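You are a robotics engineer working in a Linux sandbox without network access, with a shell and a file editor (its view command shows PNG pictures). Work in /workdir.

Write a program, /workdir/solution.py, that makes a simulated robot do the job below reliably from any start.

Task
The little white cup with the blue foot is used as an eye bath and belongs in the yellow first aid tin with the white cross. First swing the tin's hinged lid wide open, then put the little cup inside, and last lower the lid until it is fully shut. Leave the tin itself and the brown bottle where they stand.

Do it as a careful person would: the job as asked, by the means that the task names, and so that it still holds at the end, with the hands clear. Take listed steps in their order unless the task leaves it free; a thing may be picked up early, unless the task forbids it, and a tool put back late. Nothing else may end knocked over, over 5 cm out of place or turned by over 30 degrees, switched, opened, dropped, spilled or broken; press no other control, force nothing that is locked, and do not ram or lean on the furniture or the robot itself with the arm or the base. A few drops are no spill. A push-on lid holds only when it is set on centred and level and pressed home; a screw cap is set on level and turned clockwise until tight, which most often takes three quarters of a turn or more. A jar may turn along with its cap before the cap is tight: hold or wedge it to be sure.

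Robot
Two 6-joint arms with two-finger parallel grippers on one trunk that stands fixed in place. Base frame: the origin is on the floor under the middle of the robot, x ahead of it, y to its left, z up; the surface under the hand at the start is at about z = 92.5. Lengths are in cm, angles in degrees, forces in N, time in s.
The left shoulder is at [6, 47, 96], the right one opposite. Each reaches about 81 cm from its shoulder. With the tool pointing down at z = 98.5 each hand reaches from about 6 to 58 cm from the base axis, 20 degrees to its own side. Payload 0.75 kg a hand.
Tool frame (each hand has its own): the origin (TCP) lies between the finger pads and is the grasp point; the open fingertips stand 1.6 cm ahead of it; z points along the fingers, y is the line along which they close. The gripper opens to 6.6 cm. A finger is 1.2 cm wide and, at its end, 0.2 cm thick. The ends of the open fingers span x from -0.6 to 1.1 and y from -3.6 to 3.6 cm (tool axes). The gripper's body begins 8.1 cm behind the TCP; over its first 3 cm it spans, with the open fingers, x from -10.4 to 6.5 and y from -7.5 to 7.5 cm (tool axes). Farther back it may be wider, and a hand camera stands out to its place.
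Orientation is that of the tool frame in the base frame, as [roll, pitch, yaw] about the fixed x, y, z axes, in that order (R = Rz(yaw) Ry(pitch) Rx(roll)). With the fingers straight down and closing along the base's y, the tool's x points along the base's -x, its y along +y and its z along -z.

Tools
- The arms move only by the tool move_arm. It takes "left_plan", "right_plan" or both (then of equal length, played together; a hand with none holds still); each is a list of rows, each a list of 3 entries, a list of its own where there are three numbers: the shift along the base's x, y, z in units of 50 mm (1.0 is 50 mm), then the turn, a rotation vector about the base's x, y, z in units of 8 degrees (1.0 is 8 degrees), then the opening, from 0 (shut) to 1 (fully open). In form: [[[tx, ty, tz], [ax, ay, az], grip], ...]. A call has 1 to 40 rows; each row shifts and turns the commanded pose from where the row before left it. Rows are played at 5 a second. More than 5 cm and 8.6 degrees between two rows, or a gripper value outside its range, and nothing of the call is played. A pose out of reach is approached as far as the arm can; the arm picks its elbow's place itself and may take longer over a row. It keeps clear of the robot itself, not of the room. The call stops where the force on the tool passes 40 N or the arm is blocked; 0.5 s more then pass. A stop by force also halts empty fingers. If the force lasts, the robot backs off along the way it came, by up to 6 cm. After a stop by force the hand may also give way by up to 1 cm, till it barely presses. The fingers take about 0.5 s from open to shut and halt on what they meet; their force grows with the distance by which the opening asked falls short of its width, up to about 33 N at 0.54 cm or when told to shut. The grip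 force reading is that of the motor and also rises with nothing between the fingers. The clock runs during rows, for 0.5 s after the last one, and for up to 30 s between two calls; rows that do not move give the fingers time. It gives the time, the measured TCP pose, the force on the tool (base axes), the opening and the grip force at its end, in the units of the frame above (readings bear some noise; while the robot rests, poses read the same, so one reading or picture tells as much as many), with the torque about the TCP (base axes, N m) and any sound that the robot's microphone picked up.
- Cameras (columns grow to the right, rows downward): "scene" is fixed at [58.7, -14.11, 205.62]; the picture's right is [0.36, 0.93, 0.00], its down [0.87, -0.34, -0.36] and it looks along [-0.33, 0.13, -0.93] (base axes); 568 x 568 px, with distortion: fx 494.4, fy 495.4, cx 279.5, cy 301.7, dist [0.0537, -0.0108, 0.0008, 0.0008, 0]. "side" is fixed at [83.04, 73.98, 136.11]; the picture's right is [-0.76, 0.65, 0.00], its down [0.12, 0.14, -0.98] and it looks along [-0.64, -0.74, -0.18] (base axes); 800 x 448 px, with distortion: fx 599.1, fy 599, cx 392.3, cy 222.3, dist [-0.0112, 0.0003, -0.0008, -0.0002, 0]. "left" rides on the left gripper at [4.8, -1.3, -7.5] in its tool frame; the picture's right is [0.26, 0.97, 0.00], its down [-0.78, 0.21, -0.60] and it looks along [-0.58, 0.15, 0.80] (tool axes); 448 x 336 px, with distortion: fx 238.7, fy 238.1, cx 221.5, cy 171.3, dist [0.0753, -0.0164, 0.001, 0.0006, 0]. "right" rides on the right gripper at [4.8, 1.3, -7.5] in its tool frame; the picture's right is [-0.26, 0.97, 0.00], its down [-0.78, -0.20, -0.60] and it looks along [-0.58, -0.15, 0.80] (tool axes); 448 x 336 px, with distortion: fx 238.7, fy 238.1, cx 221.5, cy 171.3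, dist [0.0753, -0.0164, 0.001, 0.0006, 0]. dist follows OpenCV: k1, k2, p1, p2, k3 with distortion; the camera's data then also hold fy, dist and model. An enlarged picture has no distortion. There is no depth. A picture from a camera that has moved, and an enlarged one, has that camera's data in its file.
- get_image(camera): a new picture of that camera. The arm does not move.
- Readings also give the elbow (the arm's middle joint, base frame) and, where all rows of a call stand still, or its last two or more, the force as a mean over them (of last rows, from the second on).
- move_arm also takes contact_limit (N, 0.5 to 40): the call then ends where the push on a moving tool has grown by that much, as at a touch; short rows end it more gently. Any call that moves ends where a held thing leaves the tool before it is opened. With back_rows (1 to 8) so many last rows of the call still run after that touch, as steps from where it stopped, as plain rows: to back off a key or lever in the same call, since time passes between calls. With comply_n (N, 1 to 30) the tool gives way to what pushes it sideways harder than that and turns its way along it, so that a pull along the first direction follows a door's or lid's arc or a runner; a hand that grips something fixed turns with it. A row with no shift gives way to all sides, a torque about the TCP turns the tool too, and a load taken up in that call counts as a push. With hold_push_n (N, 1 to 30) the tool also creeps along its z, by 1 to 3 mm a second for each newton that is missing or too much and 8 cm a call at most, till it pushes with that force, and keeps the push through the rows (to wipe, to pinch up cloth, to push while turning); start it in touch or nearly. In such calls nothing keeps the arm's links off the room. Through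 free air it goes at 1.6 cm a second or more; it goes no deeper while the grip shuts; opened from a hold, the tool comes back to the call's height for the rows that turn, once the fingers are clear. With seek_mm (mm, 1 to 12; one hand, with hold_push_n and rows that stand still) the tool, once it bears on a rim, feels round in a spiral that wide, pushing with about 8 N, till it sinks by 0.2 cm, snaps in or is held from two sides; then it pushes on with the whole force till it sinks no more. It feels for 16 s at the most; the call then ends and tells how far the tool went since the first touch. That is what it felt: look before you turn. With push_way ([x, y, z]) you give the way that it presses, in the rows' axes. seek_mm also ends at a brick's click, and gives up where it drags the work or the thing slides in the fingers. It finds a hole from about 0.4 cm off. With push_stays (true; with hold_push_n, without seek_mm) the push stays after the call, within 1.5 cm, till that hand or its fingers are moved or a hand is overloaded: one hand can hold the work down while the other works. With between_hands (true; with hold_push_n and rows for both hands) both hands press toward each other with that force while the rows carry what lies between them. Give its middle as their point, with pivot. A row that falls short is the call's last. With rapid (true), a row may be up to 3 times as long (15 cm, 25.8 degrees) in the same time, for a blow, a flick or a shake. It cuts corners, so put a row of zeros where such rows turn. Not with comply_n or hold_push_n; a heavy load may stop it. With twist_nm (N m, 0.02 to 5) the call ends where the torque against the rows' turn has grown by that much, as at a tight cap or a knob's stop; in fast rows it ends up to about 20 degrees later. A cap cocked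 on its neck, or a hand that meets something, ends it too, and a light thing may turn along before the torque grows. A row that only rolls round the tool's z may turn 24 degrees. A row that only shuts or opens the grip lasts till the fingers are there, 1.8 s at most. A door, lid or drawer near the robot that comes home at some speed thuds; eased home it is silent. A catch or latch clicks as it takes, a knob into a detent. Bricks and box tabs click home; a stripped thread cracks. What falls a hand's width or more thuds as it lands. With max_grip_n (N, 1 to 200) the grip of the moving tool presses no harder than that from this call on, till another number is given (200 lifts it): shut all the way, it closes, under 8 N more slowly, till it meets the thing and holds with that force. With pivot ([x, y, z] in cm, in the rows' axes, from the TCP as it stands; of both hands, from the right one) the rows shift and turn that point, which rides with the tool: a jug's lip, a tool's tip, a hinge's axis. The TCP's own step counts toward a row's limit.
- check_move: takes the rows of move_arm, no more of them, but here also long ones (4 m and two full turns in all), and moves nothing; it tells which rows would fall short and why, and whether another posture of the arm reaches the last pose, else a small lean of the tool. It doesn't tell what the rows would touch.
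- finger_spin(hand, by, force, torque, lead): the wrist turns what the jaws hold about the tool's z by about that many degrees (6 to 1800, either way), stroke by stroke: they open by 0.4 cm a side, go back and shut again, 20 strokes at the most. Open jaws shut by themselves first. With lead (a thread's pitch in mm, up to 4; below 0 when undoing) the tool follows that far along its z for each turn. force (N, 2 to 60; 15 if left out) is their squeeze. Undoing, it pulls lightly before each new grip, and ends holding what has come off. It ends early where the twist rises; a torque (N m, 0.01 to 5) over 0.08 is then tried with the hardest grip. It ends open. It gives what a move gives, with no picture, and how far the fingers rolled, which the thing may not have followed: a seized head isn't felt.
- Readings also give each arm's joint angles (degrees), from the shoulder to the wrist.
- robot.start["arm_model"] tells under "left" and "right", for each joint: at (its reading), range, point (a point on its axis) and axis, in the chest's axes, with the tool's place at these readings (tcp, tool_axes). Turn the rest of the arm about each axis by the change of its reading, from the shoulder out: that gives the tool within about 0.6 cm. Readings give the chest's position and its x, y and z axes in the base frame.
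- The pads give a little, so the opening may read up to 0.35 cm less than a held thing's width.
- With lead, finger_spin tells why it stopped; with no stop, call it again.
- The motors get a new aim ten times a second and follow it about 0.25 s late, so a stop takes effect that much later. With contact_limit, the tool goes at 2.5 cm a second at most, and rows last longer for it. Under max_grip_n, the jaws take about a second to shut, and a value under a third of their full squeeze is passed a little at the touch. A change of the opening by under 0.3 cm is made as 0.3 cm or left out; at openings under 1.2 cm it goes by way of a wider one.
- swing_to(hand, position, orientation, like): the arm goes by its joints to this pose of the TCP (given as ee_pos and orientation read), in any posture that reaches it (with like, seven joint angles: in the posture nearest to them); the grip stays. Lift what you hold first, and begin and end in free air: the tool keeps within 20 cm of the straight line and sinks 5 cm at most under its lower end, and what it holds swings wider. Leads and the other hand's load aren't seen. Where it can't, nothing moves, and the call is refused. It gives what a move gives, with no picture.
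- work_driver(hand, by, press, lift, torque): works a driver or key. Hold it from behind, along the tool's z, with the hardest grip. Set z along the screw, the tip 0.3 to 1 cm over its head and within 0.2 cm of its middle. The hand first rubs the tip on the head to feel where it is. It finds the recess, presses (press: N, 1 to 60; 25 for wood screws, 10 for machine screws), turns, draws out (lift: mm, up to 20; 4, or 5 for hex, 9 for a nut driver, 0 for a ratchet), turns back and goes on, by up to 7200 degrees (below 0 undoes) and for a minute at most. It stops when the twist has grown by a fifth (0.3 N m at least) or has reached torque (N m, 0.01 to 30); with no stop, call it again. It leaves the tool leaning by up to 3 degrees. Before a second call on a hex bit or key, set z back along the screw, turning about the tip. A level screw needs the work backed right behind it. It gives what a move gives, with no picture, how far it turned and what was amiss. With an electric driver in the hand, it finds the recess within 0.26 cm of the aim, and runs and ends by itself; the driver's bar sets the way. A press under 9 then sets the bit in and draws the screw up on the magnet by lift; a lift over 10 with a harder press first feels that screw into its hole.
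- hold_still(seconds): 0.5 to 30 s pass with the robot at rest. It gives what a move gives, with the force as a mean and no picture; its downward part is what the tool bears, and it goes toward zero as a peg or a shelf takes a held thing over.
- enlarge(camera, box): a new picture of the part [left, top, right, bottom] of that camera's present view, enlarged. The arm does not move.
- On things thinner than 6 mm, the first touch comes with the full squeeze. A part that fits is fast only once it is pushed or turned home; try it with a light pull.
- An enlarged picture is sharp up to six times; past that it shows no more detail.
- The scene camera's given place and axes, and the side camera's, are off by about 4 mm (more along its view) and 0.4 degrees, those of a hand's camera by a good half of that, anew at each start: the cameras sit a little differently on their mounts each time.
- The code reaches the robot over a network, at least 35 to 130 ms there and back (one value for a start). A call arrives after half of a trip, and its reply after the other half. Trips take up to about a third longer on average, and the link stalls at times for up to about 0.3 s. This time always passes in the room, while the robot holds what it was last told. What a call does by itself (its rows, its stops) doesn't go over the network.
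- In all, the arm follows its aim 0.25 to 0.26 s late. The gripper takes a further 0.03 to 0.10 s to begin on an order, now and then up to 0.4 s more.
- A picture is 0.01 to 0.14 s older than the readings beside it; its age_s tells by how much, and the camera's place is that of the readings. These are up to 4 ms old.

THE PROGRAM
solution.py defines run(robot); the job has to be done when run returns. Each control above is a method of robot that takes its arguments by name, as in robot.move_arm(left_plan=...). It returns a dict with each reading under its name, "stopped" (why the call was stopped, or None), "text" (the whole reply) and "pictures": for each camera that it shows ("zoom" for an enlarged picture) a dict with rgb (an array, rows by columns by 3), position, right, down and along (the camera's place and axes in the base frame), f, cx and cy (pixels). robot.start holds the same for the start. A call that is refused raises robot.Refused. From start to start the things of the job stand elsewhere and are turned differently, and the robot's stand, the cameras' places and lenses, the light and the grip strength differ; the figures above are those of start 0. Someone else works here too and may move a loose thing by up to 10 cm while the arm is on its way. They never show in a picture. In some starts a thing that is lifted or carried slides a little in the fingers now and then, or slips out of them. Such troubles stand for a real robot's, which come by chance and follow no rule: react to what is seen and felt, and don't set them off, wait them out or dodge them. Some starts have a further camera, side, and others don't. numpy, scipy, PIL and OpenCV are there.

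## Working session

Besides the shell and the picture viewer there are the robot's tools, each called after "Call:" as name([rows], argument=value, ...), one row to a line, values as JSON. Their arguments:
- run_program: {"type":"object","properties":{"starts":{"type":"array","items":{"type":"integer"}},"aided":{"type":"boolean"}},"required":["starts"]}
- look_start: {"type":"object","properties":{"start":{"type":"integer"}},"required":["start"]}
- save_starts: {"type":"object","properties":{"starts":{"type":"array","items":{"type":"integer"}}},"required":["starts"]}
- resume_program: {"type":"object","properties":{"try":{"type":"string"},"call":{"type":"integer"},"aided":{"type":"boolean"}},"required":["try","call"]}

Start 0 reads:
time: 0.0
left_ee_pos: [30.05, 47.01, 115.78]
left_orientation: [179.9, -0.4, -179.9]
left_force: [-0.4, -0.4, -0.1]
left_wrist_torque: [-0.03, 0.02, 0.0]
left_gripper_width: 6.61
left_grip_force: 0.2
left_joint angles: [0.1, -19.2, 0.0, 90.8, -0.1, 108.9, 0.1]
left_elbow: [1.71, 46.99, 126.3]
right_ee_pos: [30.06, -46.93, 115.86]
right_orientation: [179.9, -0.3, 179.9]
right_force: [-0.4, 0.5, -0.3]
right_wrist_torque: [-0.02, -0.04, 0.03]
right_gripper_width: 6.61
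right_grip_force: 0.0
right_joint angles: [0.1, -19.3, 0.0, 90.7, 0.1, 108.9, 0.1]
right_elbow: [1.69, -46.99, 126.29]
chest position: [-0.02, 0.01, 96.0]
chest axes: [[1.0, 0.0, 0.0], [0.0, 1.0, 0.0], [0.0, 0.0, 1.0]]
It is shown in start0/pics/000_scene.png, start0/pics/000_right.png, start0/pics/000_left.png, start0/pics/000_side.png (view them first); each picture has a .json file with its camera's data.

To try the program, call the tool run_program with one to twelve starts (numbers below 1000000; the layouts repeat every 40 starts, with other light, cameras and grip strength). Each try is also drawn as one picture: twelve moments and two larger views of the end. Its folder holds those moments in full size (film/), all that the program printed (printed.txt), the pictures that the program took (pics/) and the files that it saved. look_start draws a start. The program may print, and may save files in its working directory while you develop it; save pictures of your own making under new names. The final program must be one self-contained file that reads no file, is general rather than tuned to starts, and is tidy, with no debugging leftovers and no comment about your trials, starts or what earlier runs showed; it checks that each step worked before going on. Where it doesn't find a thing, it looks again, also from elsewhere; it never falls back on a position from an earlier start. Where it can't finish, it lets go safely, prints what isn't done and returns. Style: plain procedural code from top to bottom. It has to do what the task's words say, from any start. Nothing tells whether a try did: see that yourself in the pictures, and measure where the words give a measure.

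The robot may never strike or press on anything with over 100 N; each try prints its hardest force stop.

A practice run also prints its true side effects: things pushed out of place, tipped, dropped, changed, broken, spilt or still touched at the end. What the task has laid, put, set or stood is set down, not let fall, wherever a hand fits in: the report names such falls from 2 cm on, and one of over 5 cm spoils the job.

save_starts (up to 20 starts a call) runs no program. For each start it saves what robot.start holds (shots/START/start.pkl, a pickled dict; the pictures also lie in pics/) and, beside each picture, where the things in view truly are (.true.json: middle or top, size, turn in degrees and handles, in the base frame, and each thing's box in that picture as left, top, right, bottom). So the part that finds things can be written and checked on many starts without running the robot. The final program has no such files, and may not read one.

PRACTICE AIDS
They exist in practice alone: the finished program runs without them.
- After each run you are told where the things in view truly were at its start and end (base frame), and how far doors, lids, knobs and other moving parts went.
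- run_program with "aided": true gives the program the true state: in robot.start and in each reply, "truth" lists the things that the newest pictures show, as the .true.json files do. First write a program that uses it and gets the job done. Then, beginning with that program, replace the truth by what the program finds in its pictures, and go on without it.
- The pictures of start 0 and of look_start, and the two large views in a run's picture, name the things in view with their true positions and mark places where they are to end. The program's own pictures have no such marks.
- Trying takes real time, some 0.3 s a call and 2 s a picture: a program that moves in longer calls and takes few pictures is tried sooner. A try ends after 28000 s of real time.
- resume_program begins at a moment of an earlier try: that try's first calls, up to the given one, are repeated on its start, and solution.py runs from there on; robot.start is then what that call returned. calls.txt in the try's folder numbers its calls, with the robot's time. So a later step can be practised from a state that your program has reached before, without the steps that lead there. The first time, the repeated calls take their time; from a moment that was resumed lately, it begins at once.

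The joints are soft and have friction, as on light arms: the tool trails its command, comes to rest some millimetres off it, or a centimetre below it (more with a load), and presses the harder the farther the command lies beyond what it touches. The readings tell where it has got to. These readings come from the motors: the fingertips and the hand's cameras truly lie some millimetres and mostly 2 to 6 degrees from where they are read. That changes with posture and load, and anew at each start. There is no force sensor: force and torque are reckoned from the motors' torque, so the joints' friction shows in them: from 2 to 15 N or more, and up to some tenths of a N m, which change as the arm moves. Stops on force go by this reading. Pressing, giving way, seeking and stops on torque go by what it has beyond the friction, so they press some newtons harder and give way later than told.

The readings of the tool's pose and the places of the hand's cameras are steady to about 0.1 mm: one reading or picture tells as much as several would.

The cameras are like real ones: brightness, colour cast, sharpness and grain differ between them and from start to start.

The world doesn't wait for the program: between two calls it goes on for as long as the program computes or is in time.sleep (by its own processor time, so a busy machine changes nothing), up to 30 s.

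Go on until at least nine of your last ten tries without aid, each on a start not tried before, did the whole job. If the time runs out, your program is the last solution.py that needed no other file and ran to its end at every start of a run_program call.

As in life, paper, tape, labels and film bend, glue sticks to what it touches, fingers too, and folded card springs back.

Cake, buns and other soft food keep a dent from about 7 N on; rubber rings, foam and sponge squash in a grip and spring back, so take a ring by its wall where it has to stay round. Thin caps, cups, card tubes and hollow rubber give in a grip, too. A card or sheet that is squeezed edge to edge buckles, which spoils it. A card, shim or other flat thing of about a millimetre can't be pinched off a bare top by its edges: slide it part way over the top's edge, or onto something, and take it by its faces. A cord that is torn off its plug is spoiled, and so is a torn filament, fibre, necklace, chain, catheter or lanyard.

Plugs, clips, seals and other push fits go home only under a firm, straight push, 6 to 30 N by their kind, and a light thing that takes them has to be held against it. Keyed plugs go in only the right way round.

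```bash
cd /workdir; ls -laR . | head -50; cat start0/pics/*.json; nproc; python3 -c "import cv2, scipy, numpy, sys; print(cv2.__version__, scipy.__version__, numpy.__version__, sys.version)"; pip list 2>/dev/null
```

```text
.:
total 16
drwxr-xr-x  4 agent agent 4096 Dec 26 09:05 .
drwxr-xr-x 22 root  root  4096 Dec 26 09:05 ..
drwxr-xr-x  2 agent agent 4096 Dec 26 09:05 pics
drwxr-xr-x  3 agent agent 4096 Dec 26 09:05 start0

./pics:
total 8
drwxr-xr-x 2 agent agent 4096 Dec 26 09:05 .
drwxr-xr-x 4 agent agent 4096 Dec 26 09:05 ..

./start0:
total 12
drwxr-xr-x 3 agent agent 4096 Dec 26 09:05 .
drwxr-xr-x 4 agent agent 4096 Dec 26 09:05 ..
drwxr-xr-x 2 agent agent 4096 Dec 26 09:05 pics

./start0/pics:
total 1340
drwxr-xr-x 2 agent agent   4096 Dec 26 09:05 .
drwxr-xr-x 3 agent agent   4096 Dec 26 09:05 ..
-rw-r--r-- 1 agent agent    270 Jan  1  1970 000_left.json
-rw-r--r-- 1 agent agent 178673 Jan  1  1970 000_left.png
-rw-r--r-- 1 agent agent    276 Jan  1  1970 000_right.json
-rw-r--r-- 1 agent agent 168022 Jan  1  1970 000_right.png
-rw-r--r-- 1 agent agent    273 Jan  1  1970 000_scene.json
-rw-r--r-- 1 agent agent 516013 Jan  1  1970 000_scene.png
-rw-r--r-- 1 agent agent    276 Jan  1  1970 000_side.json
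-rw-r--r-- 1 agent agent 476289 Jan  1  1970 000_side.png
{"position": [25.41, 45.71, 123.31], "right": [-0.2585, 0.966, 0.0023], "down": [0.779, 0.2072, 0.5919], "along": [0.5713, 0.1548, -0.806], "f": 238.7, "cx": 221.5, "cy": 171.3, "fy": 238.1, "dist": [0.0753, -0.0164, 0.001, 0.0006, 0], "model": "radial", "age_s": 0.042}{"position": [25.29, -45.58, 123.38], "right": [0.2565, 0.9665, -0.0007], "down": [0.7791, -0.2063, 0.5921], "along": [0.5721, -0.1525, -0.8059], "f": 238.7, "cx": 221.5, "cy": 171.3, "fy": 238.1, "dist": [0.0753, -0.0164, 0.001, 0.0006, 0], "model": "radial", "age_s": 0.048}{"position": [58.7, -14.11, 205.62], "right": [0.3619, 0.9322, 0.0], "down": [0.8714, -0.3382, -0.3553], "along": [-0.3312, 0.1286, -0.9348], "f": 494.4, "cx": 279.5, "cy": 301.7, "fy": 495.4, "dist": [0.0537, -0.0108, 0.0008, 0.0008, 0], "model": "radial", "age_s": 0.029}{"position": [83.04, 73.98, 136.11], "right": [-0.7563, 0.6542, 0.0], "down": [0.1182, 0.1366, -0.9835], "along": [-0.6435, -0.7439, -0.1806], "f": 599.1, "cx": 392.3, "cy": 222.3, "fy": 599.0, "dist": [-0.0112, 0.0003, -0.0008, -0.0002, 0], "model": "radial", "age_s": 0.036}2
4.12.0 1.16.1 2.3.5 3.13.15 (main, Aug  5 2026, 12:25:43) [GCC 15.3.0]
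```

View /workdir/start0/pics/000_scene.png

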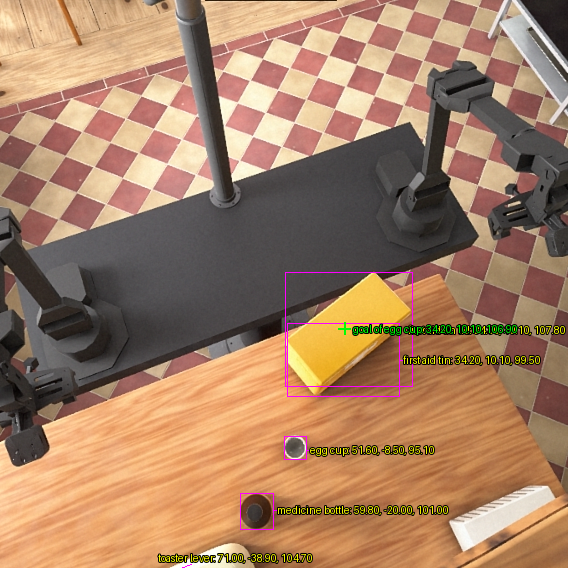

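View /workdir/start0/pics/000_right.png

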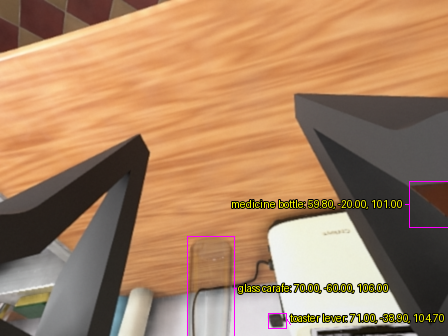

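View /workdir/start0/pics/000_left.png

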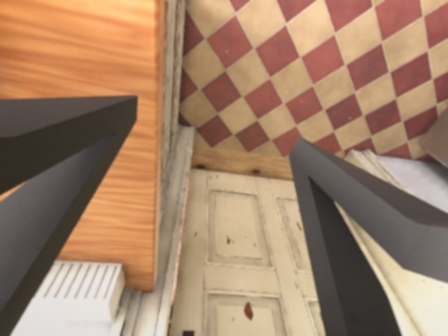

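View /workdir/start0/pics/000_side.png

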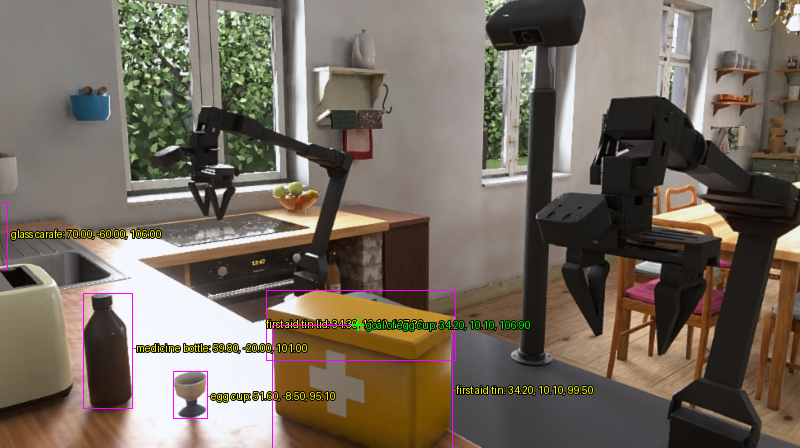

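Call:
save_starts(starts=[0,1,2,3,4,5,6,7,8,9,10,11,12,13,14,15,16,17,18,19])

```text
shots/0: start.pkl, pics/000_scene.true.json, pics/000_right.true.json, pics/000_left.true.json, pics/000_side.true.json
shots/1: start.pkl, pics/000_scene.true.json, pics/000_right.true.json, pics/000_left.true.json, pics/000_side.true.json
shots/2: start.pkl, pics/000_scene.true.json, pics/000_right.true.json, pics/000_left.true.json, pics/000_side.true.json
shots/3: start.pkl, pics/000_scene.true.json, pics/000_right.true.json, pics/000_left.true.json, pics/000_side.true.json
shots/4: start.pkl, pics/000_scene.true.json, pics/000_right.true.json, pics/000_left.true.json, pics/000_side.true.json
shots/5: start.pkl, pics/000_scene.true.json, pics/000_right.true.json, pics/000_left.true.json, pics/000_side.true.json
shots/6: start.pkl, pics/000_scene.true.json, pics/000_right.true.json, pics/000_left.true.json, pics/000_side.true.json
shots/7: start.pkl, pics/000_scene.true.json, pics/000_right.true.json, pics/000_left.true.json, pics/000_side.true.json
shots/8: start.pkl, pics/000_scene.true.json, pics/000_right.true.json, pics/000_left.true.json, pics/000_side.true.json
shots/9: start.pkl, pics/000_scene.true.json, pics/000_right.true.json, pics/000_left.true.json, pics/000_side.true.json
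shots/10: start.pkl, pics/000_scene.true.json, pics/000_right.true.json, pics/000_left.true.json, pics/000_side.true.json
shots/11: start.pkl, pics/000_scene.true.json, pics/000_right.true.json, pics/000_left.true.json, pics/000_side.true.json
shots/12: start.pkl, pics/000_scene.true.json, pics/000_right.true.json, pics/000_left.true.json, pics/000_side.true.json
shots/13: start.pkl, pics/000_scene.true.json, pics/000_right.true.json, pics/000_left.true.json, pics/000_side.true.json
shots/14: start.pkl, pics/000_scene.true.json, pics/000_right.true.json, pics/000_left.true.json, pics/000_side.true.json
shots/15: start.pkl, pics/000_scene.true.json, pics/000_right.true.json, pics/000_left.true.json, pics/000_side.true.json
shots/16: start.pkl, pics/000_scene.true.json, pics/000_right.true.json, pics/000_left.true.json, pics/000_side.true.json
shots/17: start.pkl, pics/000_scene.true.json, pics/000_right.true.json, pics/000_left.true.json, pics/000_side.true.json
shots/18: start.pkl, pics/000_scene.true.json, pics/000_right.true.json, pics/000_left.true.json, pics/000_side.true.json
shots/19: start.pkl, pics/000_scene.true.json, pics/000_right.true.json, pics/000_left.true.json, pics/000_side.true.json
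```

```bash
cd /workdir; ls -R shots/0; for f in shots/0/pics/*.true.json; do echo $f; cat $f; echo; done; python3 -c "
import pickle
d=pickle.load(open('shots/0/start.pkl','rb'))
for k,v in d.items():
    if k=='pictures':
        for c,p in v.items(): print(c,{a:(b if a!='rgb' else b.shape) for a,b in p.items()})
    else: print(k,v)
"
```

```text
shots/0:
pics
start.pkl

shots/0/pics:
000_left.json
000_left.png
000_left.true.json
000_right.json
000_right.png
000_right.true.json
000_scene.json
000_scene.png
000_scene.true.json
000_side.json
000_side.png
000_side.true.json
shots/0/pics/000_left.true.json
{"time_s": 0.0, "things": [{"name": "first aid tin lid", "centre": [34.3, 10.1, 107.8], "handles": [[39.9, 11.9, 107.5]], "moves": "turns", "axis": [0.29, -0.96, 0.0], "pivot": [28.9, 8.5, 106.6], "now": -0.0, "shut_open": [0.0, 100.0]}, {"name": "egg cup", "centre": [51.6, -8.5, 95.1], "size": [4.8, 4.8, 5.2], "yaw": 112.0, "tilt": 0, "foot_top_z": [92.5, 97.7]}, {"name": "first aid tin", "centre": [34.2, 10.1, 99.5], "size": [24.0, 11.0, 14.0], "yaw": 107.0, "tilt": 0, "foot_top_z": [92.5, 106.5]}, {"name": "toaster lever", "centre": [71.0, -38.9, 104.7], "handles": [[71.0, -48.8, 108.0]], "moves": "slides", "axis": [0.0, 0.0, -1.0], "now": -0.0, "shut_open": [0.0, 7.2]}, {"name": "medicine bottle", "centre": [59.8, -20.0, 101.0], "size": [6.0, 6.0, 17.0], "yaw": -90.0, "tilt": 0, "foot_top_z": [92.5, 109.5]}, {"name": "glass carafe", "centre": [70.0, -60.0, 106.0], "size": [9.6, 9.2, 27.0], "yaw": -90.0, "tilt": 0, "foot_top_z": [92.5, 119.5]}]}
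shots/0/pics/000_right.true.json
{"time_s": 0.0, "things": [{"name": "first aid tin lid", "centre": [34.3, 10.1, 107.8], "handles": [[39.9, 11.9, 107.5]], "moves": "turns", "axis": [0.29, -0.96, 0.0], "pivot": [28.9, 8.5, 106.6], "now": -0.0, "shut_open": [0.0, 100.0]}, {"name": "egg cup", "centre": [51.6, -8.5, 95.1], "size": [4.8, 4.8, 5.2], "yaw": 112.0, "tilt": 0, "foot_top_z": [92.5, 97.7]}, {"name": "first aid tin", "centre": [34.2, 10.1, 99.5], "size": [24.0, 11.0, 14.0], "yaw": 107.0, "tilt": 0, "foot_top_z": [92.5, 106.5]}, {"name": "toaster lever", "centre": [71.0, -38.9, 104.7], "handles": [[71.0, -48.8, 108.0]], "moves": "slides", "axis": [0.0, 0.0, -1.0], "now": -0.0, "shut_open": [0.0, 7.2], "box": [268, 313, 286, 328]}, {"name": "medicine bottle", "centre": [59.8, -20.0, 101.0], "size": [6.0, 6.0, 17.0], "yaw": -90.0, "tilt": 0, "foot_top_z": [92.5, 109.5], "box": [409, 181, 459, 227]}, {"name": "glass carafe", "centre": [70.0, -60.0, 106.0], "size": [9.6, 9.2, 27.0], "yaw": -90.0, "tilt": 0, "foot_top_z": [92.5, 119.5], "box": [187, 236, 234, 344]}]}
shots/0/pics/000_scene.true.json
{"time_s": 0.0, "things": [{"name": "first aid tin lid", "centre": [34.3, 10.1, 107.8], "handles": [[39.9, 11.9, 107.5]], "moves": "turns", "axis": [0.29, -0.96, 0.0], "pivot": [28.9, 8.5, 106.6], "now": -0.0, "shut_open": [0.0, 100.0], "box": [285, 272, 412, 386]}, {"name": "egg cup", "centre": [51.6, -8.5, 95.1], "size": [4.8, 4.8, 5.2], "yaw": 112.0, "tilt": 0, "foot_top_z": [92.5, 97.7], "box": [284, 436, 306, 459]}, {"name": "first aid tin", "centre": [34.2, 10.1, 99.5], "size": [24.0, 11.0, 14.0], "yaw": 107.0, "tilt": 0, "foot_top_z": [92.5, 106.5], "box": [287, 323, 399, 396]}, {"name": "toaster lever", "centre": [71.0, -38.9, 104.7], "handles": [[71.0, -48.8, 108.0]],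 "moves": "slides", "axis": [0.0, 0.0, -1.0], "now": -0.0, "shut_open": [0.0, 7.2], "box": [158, 576, 224, 605]}, {"name": "medicine bottle", "centre": [59.8, -20.0, 101.0], "size": [6.0, 6.0, 17.0], "yaw": -90.0, "tilt": 0, "foot_top_z": [92.5, 109.5], "box": [240, 493, 273, 529]}, {"name": "glass carafe", "centre": [70.0, -60.0, 106.0], "size": [9.6, 9.2, 27.0], "yaw": -90.0, "tilt": 0, "foot_top_z": [92.5, 119.5]}]}
shots/0/pics/000_side.true.json
{"time_s": 0.0, "things": [{"name": "first aid tin lid", "centre": [34.3, 10.1, 107.8], "handles": [[39.9, 11.9, 107.5]], "moves": "turns", "axis": [0.29, -0.96, 0.0], "pivot": [28.9, 8.5, 106.6], "now": -0.0, "shut_open": [0.0, 100.0], "box": [266, 290, 455, 360]}, {"name": "egg cup", "centre": [51.6, -8.5, 95.1], "size": [4.8, 4.8, 5.2], "yaw": 112.0, "tilt": 0, "foot_top_z": [92.5, 97.7], "box": [173, 371, 207, 418]}, {"name": "first aid tin", "centre": [34.2, 10.1, 99.5], "size": [24.0, 11.0, 14.0], "yaw": 107.0, "tilt": 0, "foot_top_z": [92.5, 106.5], "box": [272, 325, 452, 453]}, {"name": "toaster lever", "centre": [71.0, -38.9, 104.7], "handles": [[71.0, -48.8, 108.0]], "moves": "slides", "axis": [0.0, 0.0, -1.0], "now": -0.0, "shut_open": [0.0, 7.2]}, {"name": "medicine bottle", "centre": [59.8, -20.0, 101.0], "size": [6.0, 6.0, 17.0], "yaw": -90.0, "tilt": 0, "foot_top_z": [92.5, 109.5], "box": [83, 293, 132, 408]}, {"name": "glass carafe", "centre": [70.0, -60.0, 106.0], "size": [9.6, 9.2, 27.0], "yaw": -90.0, "tilt": 0, "foot_top_z": [92.5, 119.5], "box": [-18, 202, 7, 269]}]}
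stopped None
text time: 0.0
left_ee_pos: [30.05, 47.01, 115.78]
left_orientation: [179.9, -0.4, -179.9]
left_force: [-0.4, -0.4, -0.1]
left_wrist_torque: [-0.03, 0.02, 0.0]
left_gripper_width: 6.61
left_grip_force: 0.2
left_joint angles: [0.1, -19.2, 0.0, 90.8, -0.1, 108.9, 0.1]
left_elbow: [1.71, 46.99, 126.3]
right_ee_pos: [30.06, -46.93, 115.86]
right_orientation: [179.9, -0.3, 179.9]
right_force: [-0.4, 0.5, -0.3]
right_wrist_torque: [-0.02, -0.04, 0.03]
right_gripper_width: 6.61
right_grip_force: 0.0
right_joint angles: [0.1, -19.3, 0.0, 90.7, 0.1, 108.9, 0.1]
right_elbow: [1.69, -46.99, 126.29]
chest position: [-0.02, 0.01, 96.0]
chest axes: [[1.0, 0.0, 0.0], [0.0, 1.0, 0.0], [0.0, 0.0, 1.0]]
time 0.0
left_ee_pos [30.05, 47.01, 115.78]
left_orientation [179.9, -0.4, -179.9]
left_force [-0.4, -0.4, -0.1]
left_wrist_torque [-0.03, 0.02, 0.0]
left_gripper_width 6.61
left_grip_force 0.2
left_joint angles [0.1, -19.2, 0.0, 90.8, -0.1, 108.9, 0.1]
left_elbow [1.71, 46.99, 126.3]
right_ee_pos [30.06, -46.93, 115.86]
right_orientation [179.9, -0.3, 179.9]
right_force [-0.4, 0.5, -0.3]
right_wrist_torque [-0.02, -0.04, 0.03]
right_gripper_width 6.61
right_grip_force 0.0
right_joint angles [0.1, -19.3, 0.0, 90.7, 0.1, 108.9, 0.1]
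right_elbow [1.69, -46.99, 126.29]
chest position [-0.02, 0.01, 96.0]
chest axes [[1.0, 0.0, 0.0], [0.0, 1.0, 0.0], [0.0, 0.0, 1.0]]
scene {'position': array([ 58.7 , -14.11, 205.62]), 'right': array([0.3619, 0.9322, 0.    ]), 'down': array([ 0.8714, -0.3382, -0.3553]), 'along': array([-0.3312,  0.1286, -0.9348]), 'f': 494.4, 'cx': 279.5, 'cy': 301.7, 'fy': 495.4, 'dist': array([ 0.0537, -0.0108,  0.0008,  0.0008,  0.    ]), 'model': 'radial', 'age_s': 0.029, 'rgb': (568, 568, 3)}
right {'position': array([ 25.29, -45.58, 123.38]), 'right': array([ 2.565e-01,  9.665e-01, -7.000e-04]), 'down': array([ 0.7791, -0.2063,  0.5921]), 'along': array([ 0.5721, -0.1525, -0.8059]), 'f': 238.7, 'cx': 221.5, 'cy': 171.3, 'fy': 238.1, 'dist': array([ 0.0753, -0.0164,  0.001 ,  0.0006,  0.    ]), 'model': 'radial', 'age_s': 0.048, 'rgb': (336, 448, 3)}
left {'position': array([ 25.41,  45.71, 123.31]), 'right': array([-0.2585,  0.966 ,  0.0023]), 'down': array([0.779 , 0.2072, 0.5919]), 'along': array([ 0.5713,  0.1548, -0.806 ]), 'f': 238.7, 'cx': 221.5, 'cy': 171.3, 'fy': 238.1, 'dist': array([ 0.0753, -0.0164,  0.001 ,  0.0006,  0.    ]), 'model': 'radial', 'age_s': 0.042, 'rgb': (336, 448, 3)}
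side {'position': array([ 83.04,  73.98, 136.11]), 'right': array([-0.7563,  0.6542,  0.    ]), 'down': array([ 0.1182,  0.1366, -0.9835]), 'along': array([-0.6435, -0.7439, -0.1806]), 'f': 599.1, 'cx': 392.3, 'cy': 222.3, 'fy': 599.0, 'dist': array([-0.0112,  0.0003, -0.0008, -0.0002,  0.    ]), 'model': 'radial', 'age_s': 0.036, 'rgb': (448, 800, 3)}
arm_model {'left': {'at': [0.08, -19.24, 0.0, 90.8, -0.11, 108.87, 0.11], 'range': [[-175.0, 175.0], [-104.0, 70.0], [0.0, 0.0], [2.0, 178.0], [-175.0, 175.0], [-105.0, 126.0], [-175.0, 175.0]], 'point': [[6.0, 47.0, -4.8], [6.0, 47.0, 0.0], [6.0, 47.0, 0.0], [1.74, 47.01, 30.29], [20.71, 46.98, 36.61], [30.2, 46.97, 39.78], [30.12, 46.98, 29.3]], 'axis': [[0.0, 0.0, -1.0], [0.0014, 1.0, 0.0], [0.0, 0.0, 0.0], [0.0014, 1.0, 0.0], [-0.9487, 0.0013, -0.3163], [0.0008, 1.0, 0.0018], [0.0076, -0.0018, 1.0]], 'slides': [False, False, False, False, False, False, False], 'tcp': [30.06, 47.0, 19.8], 'tool_axes': [[-1.0, -0.0019, 0.0068], [-0.0019, 1.0, 0.0018], [-0.0068, 0.0018, -1.0]]}, 'right': {'at': [0.08, -19.26, 0.0, 90.73, 0.09, 108.92, 0.14], 'range': [[-175.0, 175.0], [-104.0, 70.0], [0.0, 0.0], [2.0, 178.0], [-175.0, 175.0], [-105.0, 126.0], [-175.0, 175.0]], 'point': [[6.0, -47.0, -4.81], [6.0, -47.0, 0.0], [6.0, -47.0, 0.0], [1.73, -47.01, 30.29], [20.69, -46.98, 36.64], [30.17, -46.96, 39.82], [30.1, -46.95, 29.35]], 'axis': [[0.0, 0.0, 1.0], [-0.0015, 1.0, 0.0], [0.0, 0.0, 0.0], [-0.0015, 1.0, 0.0], [0.9481, 0.0014, 0.3178], [-0.002, 1.0, 0.0016], [-0.0067, 0.0016, -1.0]], 'slides': [False, False, False, False, False, False, False], 'tcp': [30.04, -46.93, 19.85], 'tool_axes': [[-1.0, 0.0013, 0.0059], [0.0013, 1.0, 0.0015], [-0.0059, 0.0016, -1.0]]}}
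```

Call:
save_starts(starts=[20,21,22,23,24,25,26,27,28,29,30,31,32,33,34,35,36,37,38,39])

```text
shots/20: start.pkl, pics/000_scene.true.json, pics/000_right.true.json, pics/000_left.true.json, pics/000_side.true.json
shots/21: start.pkl, pics/000_scene.true.json, pics/000_right.true.json, pics/000_left.true.json, pics/000_side.true.json
shots/22: start.pkl, pics/000_scene.true.json, pics/000_right.true.json, pics/000_left.true.json, pics/000_side.true.json
shots/23: start.pkl, pics/000_scene.true.json, pics/000_right.true.json, pics/000_left.true.json, pics/000_side.true.json
shots/24: start.pkl, pics/000_scene.true.json, pics/000_right.true.json, pics/000_left.true.json, pics/000_side.true.json
shots/25: start.pkl, pics/000_scene.true.json, pics/000_right.true.json, pics/000_left.true.json, pics/000_side.true.json
shots/26: start.pkl, pics/000_scene.true.json, pics/000_right.true.json, pics/000_left.true.json, pics/000_side.true.json
shots/27: start.pkl, pics/000_scene.true.json, pics/000_right.true.json, pics/000_left.true.json, pics/000_side.true.json
shots/28: start.pkl, pics/000_scene.true.json, pics/000_right.true.json, pics/000_left.true.json, pics/000_side.true.json
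shots/29: start.pkl, pics/000_scene.true.json, pics/000_right.true.json, pics/000_left.true.json, pics/000_side.true.json
shots/30: start.pkl, pics/000_scene.true.json, pics/000_right.true.json, pics/000_left.true.json, pics/000_side.true.json
shots/31: start.pkl, pics/000_scene.true.json, pics/000_right.true.json, pics/000_left.true.json, pics/000_side.true.json
shots/32: start.pkl, pics/000_scene.true.json, pics/000_right.true.json, pics/000_left.true.json, pics/000_side.true.json
shots/33: start.pkl, pics/000_scene.true.json, pics/000_right.true.json, pics/000_left.true.json, pics/000_side.true.json
shots/34: start.pkl, pics/000_scene.true.json, pics/000_right.true.json, pics/000_left.true.json, pics/000_side.true.json
shots/35: start.pkl, pics/000_scene.true.json, pics/000_right.true.json, pics/000_left.true.json, pics/000_side.true.json
shots/36: start.pkl, pics/000_scene.true.json, pics/000_right.true.json, pics/000_left.true.json, pics/000_side.true.json
shots/37: start.pkl, pics/000_scene.true.json, pics/000_right.true.json, pics/000_left.true.json, pics/000_side.true.json
shots/38: start.pkl, pics/000_scene.true.json, pics/000_right.true.json, pics/000_left.true.json, pics/000_side.true.json
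shots/39: start.pkl, pics/000_scene.true.json, pics/000_right.true.json, pics/000_left.true.json, pics/000_side.true.json
```

```bash
cd /workdir; cat > summ.py <<'E'
import pickle,json,glob,os
import numpy as np
for s in sorted(map(int,os.listdir('shots'))):
    d=pickle.load(open(f'shots/{s}/start.pkl','rb'))
    t={x['name']:x for x in json.load(open(f'shots/{s}/pics/000_scene.true.json'))['things']}
    tin=t['first aid tin'];lid=t['first aid tin lid'];c=t['egg cup'];b=t['medicine bottle']
    h=np.array(lid['handles'][0])-lid['pivot']
    print(s,'tin',tin['centre'],tin['size'],tin['yaw'],'front',round(np.degrees(np.arctan2(h[1],h[0]))),lid['shut_open'],'cup',c['centre'],c['size'],'bot',b['centre'][:2],b['size'],list(d['pictures'])[3:],d['pictures']['scene']['position'],d['left_ee_pos'],d['right_ee_pos'],d['chest position'],[k for k in t if k not in('first aid tin','first aid tin lid','egg cup','medicine bottle')])
E
python3 summ.py
```

```text
0 tin [34.2, 10.1, 99.5] [24.0, 11.0, 14.0] 107.0 front 17 [0.0, 100.0] cup [51.6, -8.5, 95.1] [4.8, 4.8, 5.2] bot [59.8, -20.0] [6.0, 6.0, 17.0] ['side'] [ 58.7  -14.11 205.62] [30.05, 47.01, 115.78] [30.06, -46.93, 115.86] [-0.02, 0.01, 96.0] ['toaster lever', 'glass carafe']Traceback (most recent call last):
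  File "/workdir/summ.py", line 6, in <module>
    tin=t['first aid tin'];lid=t['first aid tin lid'];c=t['egg cup'];b=t['medicine bottle']
                                                                       ~^^^^^^^^^^^^^^^^^^^
KeyError: 'medicine bottle'
```

```bash
cd /workdir; cat > summ.py <<'E'
import pickle,json,glob,os
import numpy as np
for s in sorted(map(int,os.listdir('shots'))):
    d=pickle.load(open(f'shots/{s}/start.pkl','rb'))
    t={x['name']:x for x in json.load(open(f'shots/{s}/pics/000_scene.true.json'))['things']}
    tin=t['first aid tin'];lid=t['first aid tin lid'];c=t['egg cup']
    h=np.array(lid['handles'][0])-lid['pivot']
    print(s,'tin',tin['centre'],tin['size'],'front',round(np.degrees(np.arctan2(h[1],h[0]))),lid['shut_open'][1],'cup',c['centre'],c['size'][1:],list(d['pictures'])[3:],d['pictures']['scene']['position'],d['left_ee_pos'],d['chest position'][2],[(k,t[k]['centre'][:2]) for k in t if k not in('first aid tin','first aid tin lid','egg cup')])
E
python3 summ.py
```

```text
0 tin [34.2, 10.1, 99.5] [24.0, 11.0, 14.0] front 17 100.0 cup [51.6, -8.5, 95.1] [4.8, 5.2] ['side'] [ 58.7  -14.11 205.62] [30.05, 47.01, 115.78] 96.0 [('toaster lever', [71.0, -38.9]), ('medicine bottle', [59.8, -20.0]), ('glass carafe', [70.0, -60.0])]
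1 tin [55.7, 13.0, 99.5] [24.0, 11.0, 14.0] front -123 100.0 cup [48.7, -6.2, 95.1] [4.8, 5.2] ['side'] [ 68.52   1.66 211.29] [30.06, 46.98, 115.83] 95.99 []
2 tin [39.6, 14.5, 99.5] [24.0, 11.0, 14.0] front -42 100.0 cup [34.3, -14.9, 95.1] [4.8, 5.2] ['side'] [ 20.81  11.7  209.74] [30.02, 46.98, 115.79] 95.99 [('medicine bottle', [54.0, -15.0])]
3 tin [37.8, 17.5, 99.5] [24.0, 11.0, 14.0] front -150 100.0 cup [42.2, -11.0, 95.1] [4.8, 5.2] ['side'] [  4.56   4.74 207.67] [29.99, 46.95, 115.83] 96.02 [('dishwasher start button', [30.0, -27.7]), ('glass carafe', [70.0, -55.0]), ('toaster lever', [71.0, -33.9])]
4 tin [41.6, 5.6, 99.5] [24.0, 11.0, 14.0] front -59 100.0 cup [36.6, -25.6, 95.1] [4.8, 5.2] ['side'] [ 68.67   8.64 203.36] [30.04, 47.01, 115.83] 95.99 [('medicine bottle', [47.7, -30.0])]
5 tin [43.1, 5.9, 99.5] [24.0, 11.0, 14.0] front -7 100.0 cup [30.1, -30.8, 95.1] [4.8, 5.2] ['side'] [ 34.04  -4.61 210.56] [30.03, 47.04, 115.83] 95.99 [('medicine bottle', [52.0, -29.6]), ('dishwasher program dial', [29.1, -29.7])]
6 tin [56.4, 21.9, 99.5] [24.0, 11.0, 14.0] front 33 100.0 cup [39.9, -10.6, 95.1] [4.8, 5.2] ['side'] [ 68.65  10.69 208.  ] [30.03, 46.98, 115.8] 96.01 []
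7 tin [40.7, 1.1, 99.5] [24.0, 11.0, 14.0] front -85 100.0 cup [37.6, -27.4, 95.1] [4.8, 5.2] ['side'] [  4.66  -2.36 206.37] [30.04, 47.04, 115.8] 95.99 [('medicine bottle', [45.2, -25.0]), ('toaster lever', [71.0, -43.9]), ('toaster', [71.0, -40.8])]
8 tin [52.8, 3.1, 99.5] [24.0, 11.0, 14.0] front -5 100.0 cup [36.7, -18.9, 95.1] [4.8, 5.2] ['side'] [ 43.68 -29.31 206.09] [30.03, 47.03, 115.85] 96.01 [('medicine bottle', [57.0, -23.3])]
9 tin [52.2, 7.4, 99.5] [24.0, 11.0, 14.0] front -71 100.0 cup [40.1, -15.8, 95.1] [4.8, 5.2] ['side'] [ 76.71   8.33 204.33] [30.06, 46.96, 115.76] 96.0 [('medicine bottle', [51.9, -15.0])]
10 tin [40.0, 6.4, 99.5] [24.0, 11.0, 14.0] front -50 100.0 cup [47.0, -13.1, 95.1] [4.8, 5.2] ['side'] [ 30.85  17.78 209.3 ] [30.03, 46.97, 115.8] 96.0 [('medicine bottle', [57.0, -15.3])]
11 tin [42.7, 12.6, 99.5] [24.0, 11.0, 14.0] front 112 100.0 cup [45.7, -13.6, 95.1] [4.8, 5.2] ['side'] [ 46.23 -30.87 205.18] [30.03, 47.0, 115.84] 96.01 [('dishwasher start button', [35.0, -27.7])]
12 tin [51.2, 0.3, 99.5] [24.0, 11.0, 14.0] front -100 100.0 cup [57.6, -30.0, 95.1] [4.8, 5.2] ['side'] [ 56.09  20.05 210.42] [30.02, 47.0, 115.79] 95.99 [('dishwasher start button', [45.0, -42.7]), ('medicine bottle', [67.0, -36.1])]
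13 tin [39.6, 4.1, 99.5] [24.0, 11.0, 14.0] front 35 100.0 cup [33.4, -15.1, 95.1] [4.8, 5.2] ['side'] [ 39.21  20.46 208.26] [30.06, 46.99, 115.79] 95.99 [('medicine bottle', [44.3, -20.0]), ('toaster lever', [71.0, -38.9]), ('glass carafe', [70.0, -60.0])]
14 tin [58.8, 12.9, 99.5] [24.0, 11.0, 14.0] front 27 100.0 cup [62.9, -10.8, 95.1] [4.8, 5.2] ['side'] [ 26.3    5.83 211.71] [30.02, 46.95, 115.77] 96.0 [('glass carafe', [70.0, -55.0]), ('toaster cancel button', [68.0, -42.5]), ('toaster lever', [71.0, -33.9])]
15 tin [52.9, 26.3, 99.5] [24.0, 11.0, 14.0] front 90 100.0 cup [39.6, -7.5, 95.1] [4.8, 5.2] ['side'] [ 18.05  19.79 207.37] [30.04, 46.98, 115.87] 96.0 [('toaster lever', [71.0, -38.9]), ('glass carafe', [70.0, -60.0])]
16 tin [34.3, 17.2, 99.5] [24.0, 11.0, 14.0] front -21 100.0 cup [32.1, -13.7, 95.1] [4.8, 5.2] ['side'] [ 61.7   -4.53 203.75] [30.07, 46.96, 115.76] 95.99 [('medicine bottle', [48.9, -20.0]), ('dishwasher start button', [30.0, -32.7]), ('toaster lever', [71.0, -38.9]), ('glass carafe', [70.0, -60.0])]
17 tin [42.8, -3.3, 99.5] [24.0, 11.0, 14.0] front -18 100.0 cup [48.0, -32.0, 95.1] [4.8, 5.2] ['side'] [ 69.45  -1.45 204.2 ] [30.06, 46.98, 115.83] 96.01 [('medicine bottle', [62.0, -35.0])]
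18 tin [56.6, 6.8, 99.5] [24.0, 11.0, 14.0] front -64 100.0 cup [61.2, -17.4, 95.1] [4.8, 5.2] ['side'] [ 49.5   -7.46 214.75] [30.03, 46.97, 115.81] 96.0 [('toaster lever', [71.0, -43.9]), ('medicine bottle', [63.6, -25.0]), ('toaster', [71.0, -40.8])]
19 tin [47.1, 12.6, 99.5] [24.0, 11.0, 14.0] front -179 100.0 cup [51.7, -8.9, 95.1] [4.8, 5.2] ['side'] [ 36.9  -37.56 203.19] [30.02, 47.03, 115.81] 96.0 [('medicine bottle', [57.0, -22.7])]
20 tin [41.4, 14.6, 99.5] [24.0, 11.0, 14.0] front -93 100.0 cup [34.3, -24.3, 95.1] [4.8, 5.2] ['side'] [ 36.75  15.35 209.53] [30.0, 47.03, 115.85] 96.02 [('dishwasher start button', [35.0, -37.7]), ('medicine bottle', [57.0, -17.7])]
21 tin [42.3, -1.4, 99.5] [24.0, 11.0, 14.0] front -143 100.0 cup [37.2, -27.1, 95.1] [4.8, 5.2] ['side'] [ 61.9  -19.49 204.16] [30.04, 47.05, 115.77] 95.99 [('medicine bottle', [47.0, -25.0])]
22 tin [44.1, -8.5, 99.5] [24.0, 11.0, 14.0] front -53 100.0 cup [38.0, -35.2, 95.1] [4.8, 5.2] ['side'] [ 58.66   5.45 208.22] [30.01, 46.95, 115.83] 95.99 [('medicine bottle', [52.0, -38.2]), ('toaster lever', [71.0, -38.9]), ('glass carafe', [70.0, -60.0])]
23 tin [59.7, 22.3, 99.5] [24.0, 11.0, 14.0] front 13 100.0 cup [46.3, -10.4, 95.1] [4.8, 5.2] ['side'] [ 15.55 -21.59 205.8 ] [30.0, 47.01, 115.78] 95.99 []
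24 tin [52.7, 24.0, 99.5] [24.0, 11.0, 14.0] front -174 100.0 cup [46.9, 1.9, 95.1] [4.8, 5.2] ['side'] [ 56.81   0.99 211.16] [30.04, 46.97, 115.8] 96.0 []
25 tin [40.3, 1.8, 99.5] [24.0, 11.0, 14.0] front 64 100.0 cup [35.8, -17.7, 95.1] [4.8, 5.2] ['side'] [ -1.92   3.83 204.11] [30.02, 47.03, 115.88] 96.01 [('medicine bottle', [48.7, -15.0])]
26 tin [47.2, 12.9, 99.5] [24.0, 11.0, 14.0] front -111 100.0 cup [35.3, -26.9, 95.1] [4.8, 5.2] ['side'] [  4.19   4.92 205.63] [30.04, 47.05, 115.83] 96.0 [('medicine bottle', [57.0, -25.3])]
27 tin [39.0, 7.0, 99.5] [24.0, 11.0, 14.0] front -156 100.0 cup [47.6, -19.5, 95.1] [4.8, 5.2] ['side'] [ 61.65  -6.51 205.08] [30.02, 47.05, 115.85] 96.01 [('medicine bottle', [52.0, -28.3]), ('toaster lever', [71.0, -38.9]), ('glass carafe', [70.0, -60.0])]
28 tin [35.9, 8.9, 99.5] [24.0, 11.0, 14.0] front 176 100.0 cup [48.0, -14.8, 95.1] [4.8, 5.2] ['side'] [ 15.79  11.21 209.29] [30.04, 46.98, 115.78] 95.99 []
29 tin [60.0, 8.5, 99.5] [24.0, 11.0, 14.0] front 135 100.0 cup [46.4, -14.3, 95.1] [4.8, 5.2] ['side'] [ 75.72  -4.53 209.1 ] [30.03, 47.05, 115.82] 96.01 []
30 tin [47.7, -0.3, 99.5] [24.0, 11.0, 14.0] front 58 100.0 cup [39.9, -29.6, 95.1] [4.8, 5.2] ['side'] [ 69.88   6.6  205.77] [30.02, 47.0, 115.8] 96.01 [('medicine bottle', [52.0, -25.3])]
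31 tin [53.0, 13.4, 99.5] [24.0, 11.0, 14.0] front -100 100.0 cup [49.2, -23.2, 95.1] [4.8, 5.2] ['side'] [ 62.37  -4.01 211.52] [30.03, 46.96, 115.85] 95.98 [('toaster lever', [71.0, -43.9]), ('toaster', [71.0, -40.8])]
32 tin [49.5, 3.9, 99.5] [24.0, 11.0, 14.0] front 116 100.0 cup [61.5, -19.8, 95.1] [4.8, 5.2] ['side'] [ 75.81  -8.4  206.57] [30.04, 46.96, 115.86] 96.01 [('medicine bottle', [62.0, -28.2])]
33 tin [54.4, 2.1, 99.5] [24.0, 11.0, 14.0] front -32 100.0 cup [51.3, -30.8, 95.1] [4.8, 5.2] ['side'] [ 65.02  26.13 207.89] [30.03, 47.04, 115.81] 95.99 [('medicine bottle', [63.0, -30.0])]
34 tin [50.3, 6.2, 99.5] [24.0, 11.0, 14.0] front -92 100.0 cup [44.8, -15.8, 95.1] [4.8, 5.2] ['side'] [ 39.89 -29.62 207.42] [30.06, 47.05, 115.81] 96.01 []
35 tin [50.1, 3.7, 99.5] [24.0, 11.0, 14.0] front 20 100.0 cup [31.9, -23.5, 95.1] [4.8, 5.2] ['side'] [ 59.86  -8.37 206.86] [30.07, 46.99, 115.8] 96.0 [('toaster lever', [71.0, -43.9]), ('medicine bottle', [52.0, -13.8]), ('toaster', [71.0, -40.8])]
36 tin [38.5, -8.5, 99.5] [24.0, 11.0, 14.0] front 157 100.0 cup [43.0, -33.0, 95.1] [4.8, 5.2] ['side'] [ 59.83  14.1  204.59] [30.03, 47.04, 115.82] 96.0 [('medicine bottle', [57.0, -36.0])]
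37 tin [51.7, 10.1, 99.5] [24.0, 11.0, 14.0] front 89 100.0 cup [39.0, -11.9, 95.1] [4.8, 5.2] ['side'] [ 23.73  -8.68 210.05] [30.03, 47.03, 115.79] 96.0 [('glass carafe', [70.0, -55.0]), ('toaster cancel button', [68.0, -42.5]), ('toaster lever', [71.0, -33.9])]
38 tin [48.8, 2.0, 99.5] [24.0, 11.0, 14.0] front 144 100.0 cup [47.2, -28.0, 95.1] [4.8, 5.2] ['side'] [ 68.72  10.53 206.56] [30.02, 46.99, 115.81] 95.98 [('medicine bottle', [62.0, -35.6])]
39 tin [43.3, -0.5, 99.5] [24.0, 11.0, 14.0] front 46 100.0 cup [38.0, -31.5, 95.1] [4.8, 5.2] ['side'] [ 62.16 -11.6  206.35] [30.02, 46.99, 115.8] 96.02 [('medicine bottle', [52.0, -34.5]), ('glass carafe', [70.0, -55.0]), ('toaster cancel button', [68.0, -42.5]), ('toaster lever', [71.0, -33.9])]
```

```bash
cd /workdir; cat > mont.py <<'E'
import sys,cv2,numpy as np
def mont(files,cols,out,scale=1.0,labels=None):
    ims=[cv2.imread(f) if isinstance(f,str) else f for f in files]
    h=max(i.shape[0] for i in ims);w=max(i.shape[1] for i in ims)
    rows=(len(ims)+cols-1)//cols
    M=np.zeros((rows*h,cols*w,3),np.uint8)
    for k,i in enumerate(ims):
        i=i.copy()
        if labels: cv2.putText(i,str(labels[k]),(5,25),0,0.8,(255,0,255),2)
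        M[k//cols*h:k//cols*h+i.shape[0],k%cols*w:k%cols*w+i.shape[1]]=i
    if scale!=1: M=cv2.resize(M,None,fx=scale,fy=scale,interpolation=cv2.INTER_AREA)
    cv2.imwrite(out,M)
if __name__=='__main__':
    mont(sys.argv[4:],int(sys.argv[2]),sys.argv[1],float(sys.argv[3]),[f.split('/')[-1][:-4] for f in sys.argv[4:]])
E
mkdir -p v; python3 -c "
from mont import mont
for k in range(4):
    r=range(k*12,min(40,k*12+12))
    mont([f'shots/{s}/pics/000_scene.png' for s in r],4,f'v/scene{k}.png',0.85,list(r))
r=range(12)
mont([f'shots/{s}/pics/000_side.png' for s in r],3,f'v/side0.png',0.8,list(r))
"
```

```text
(no output)
```

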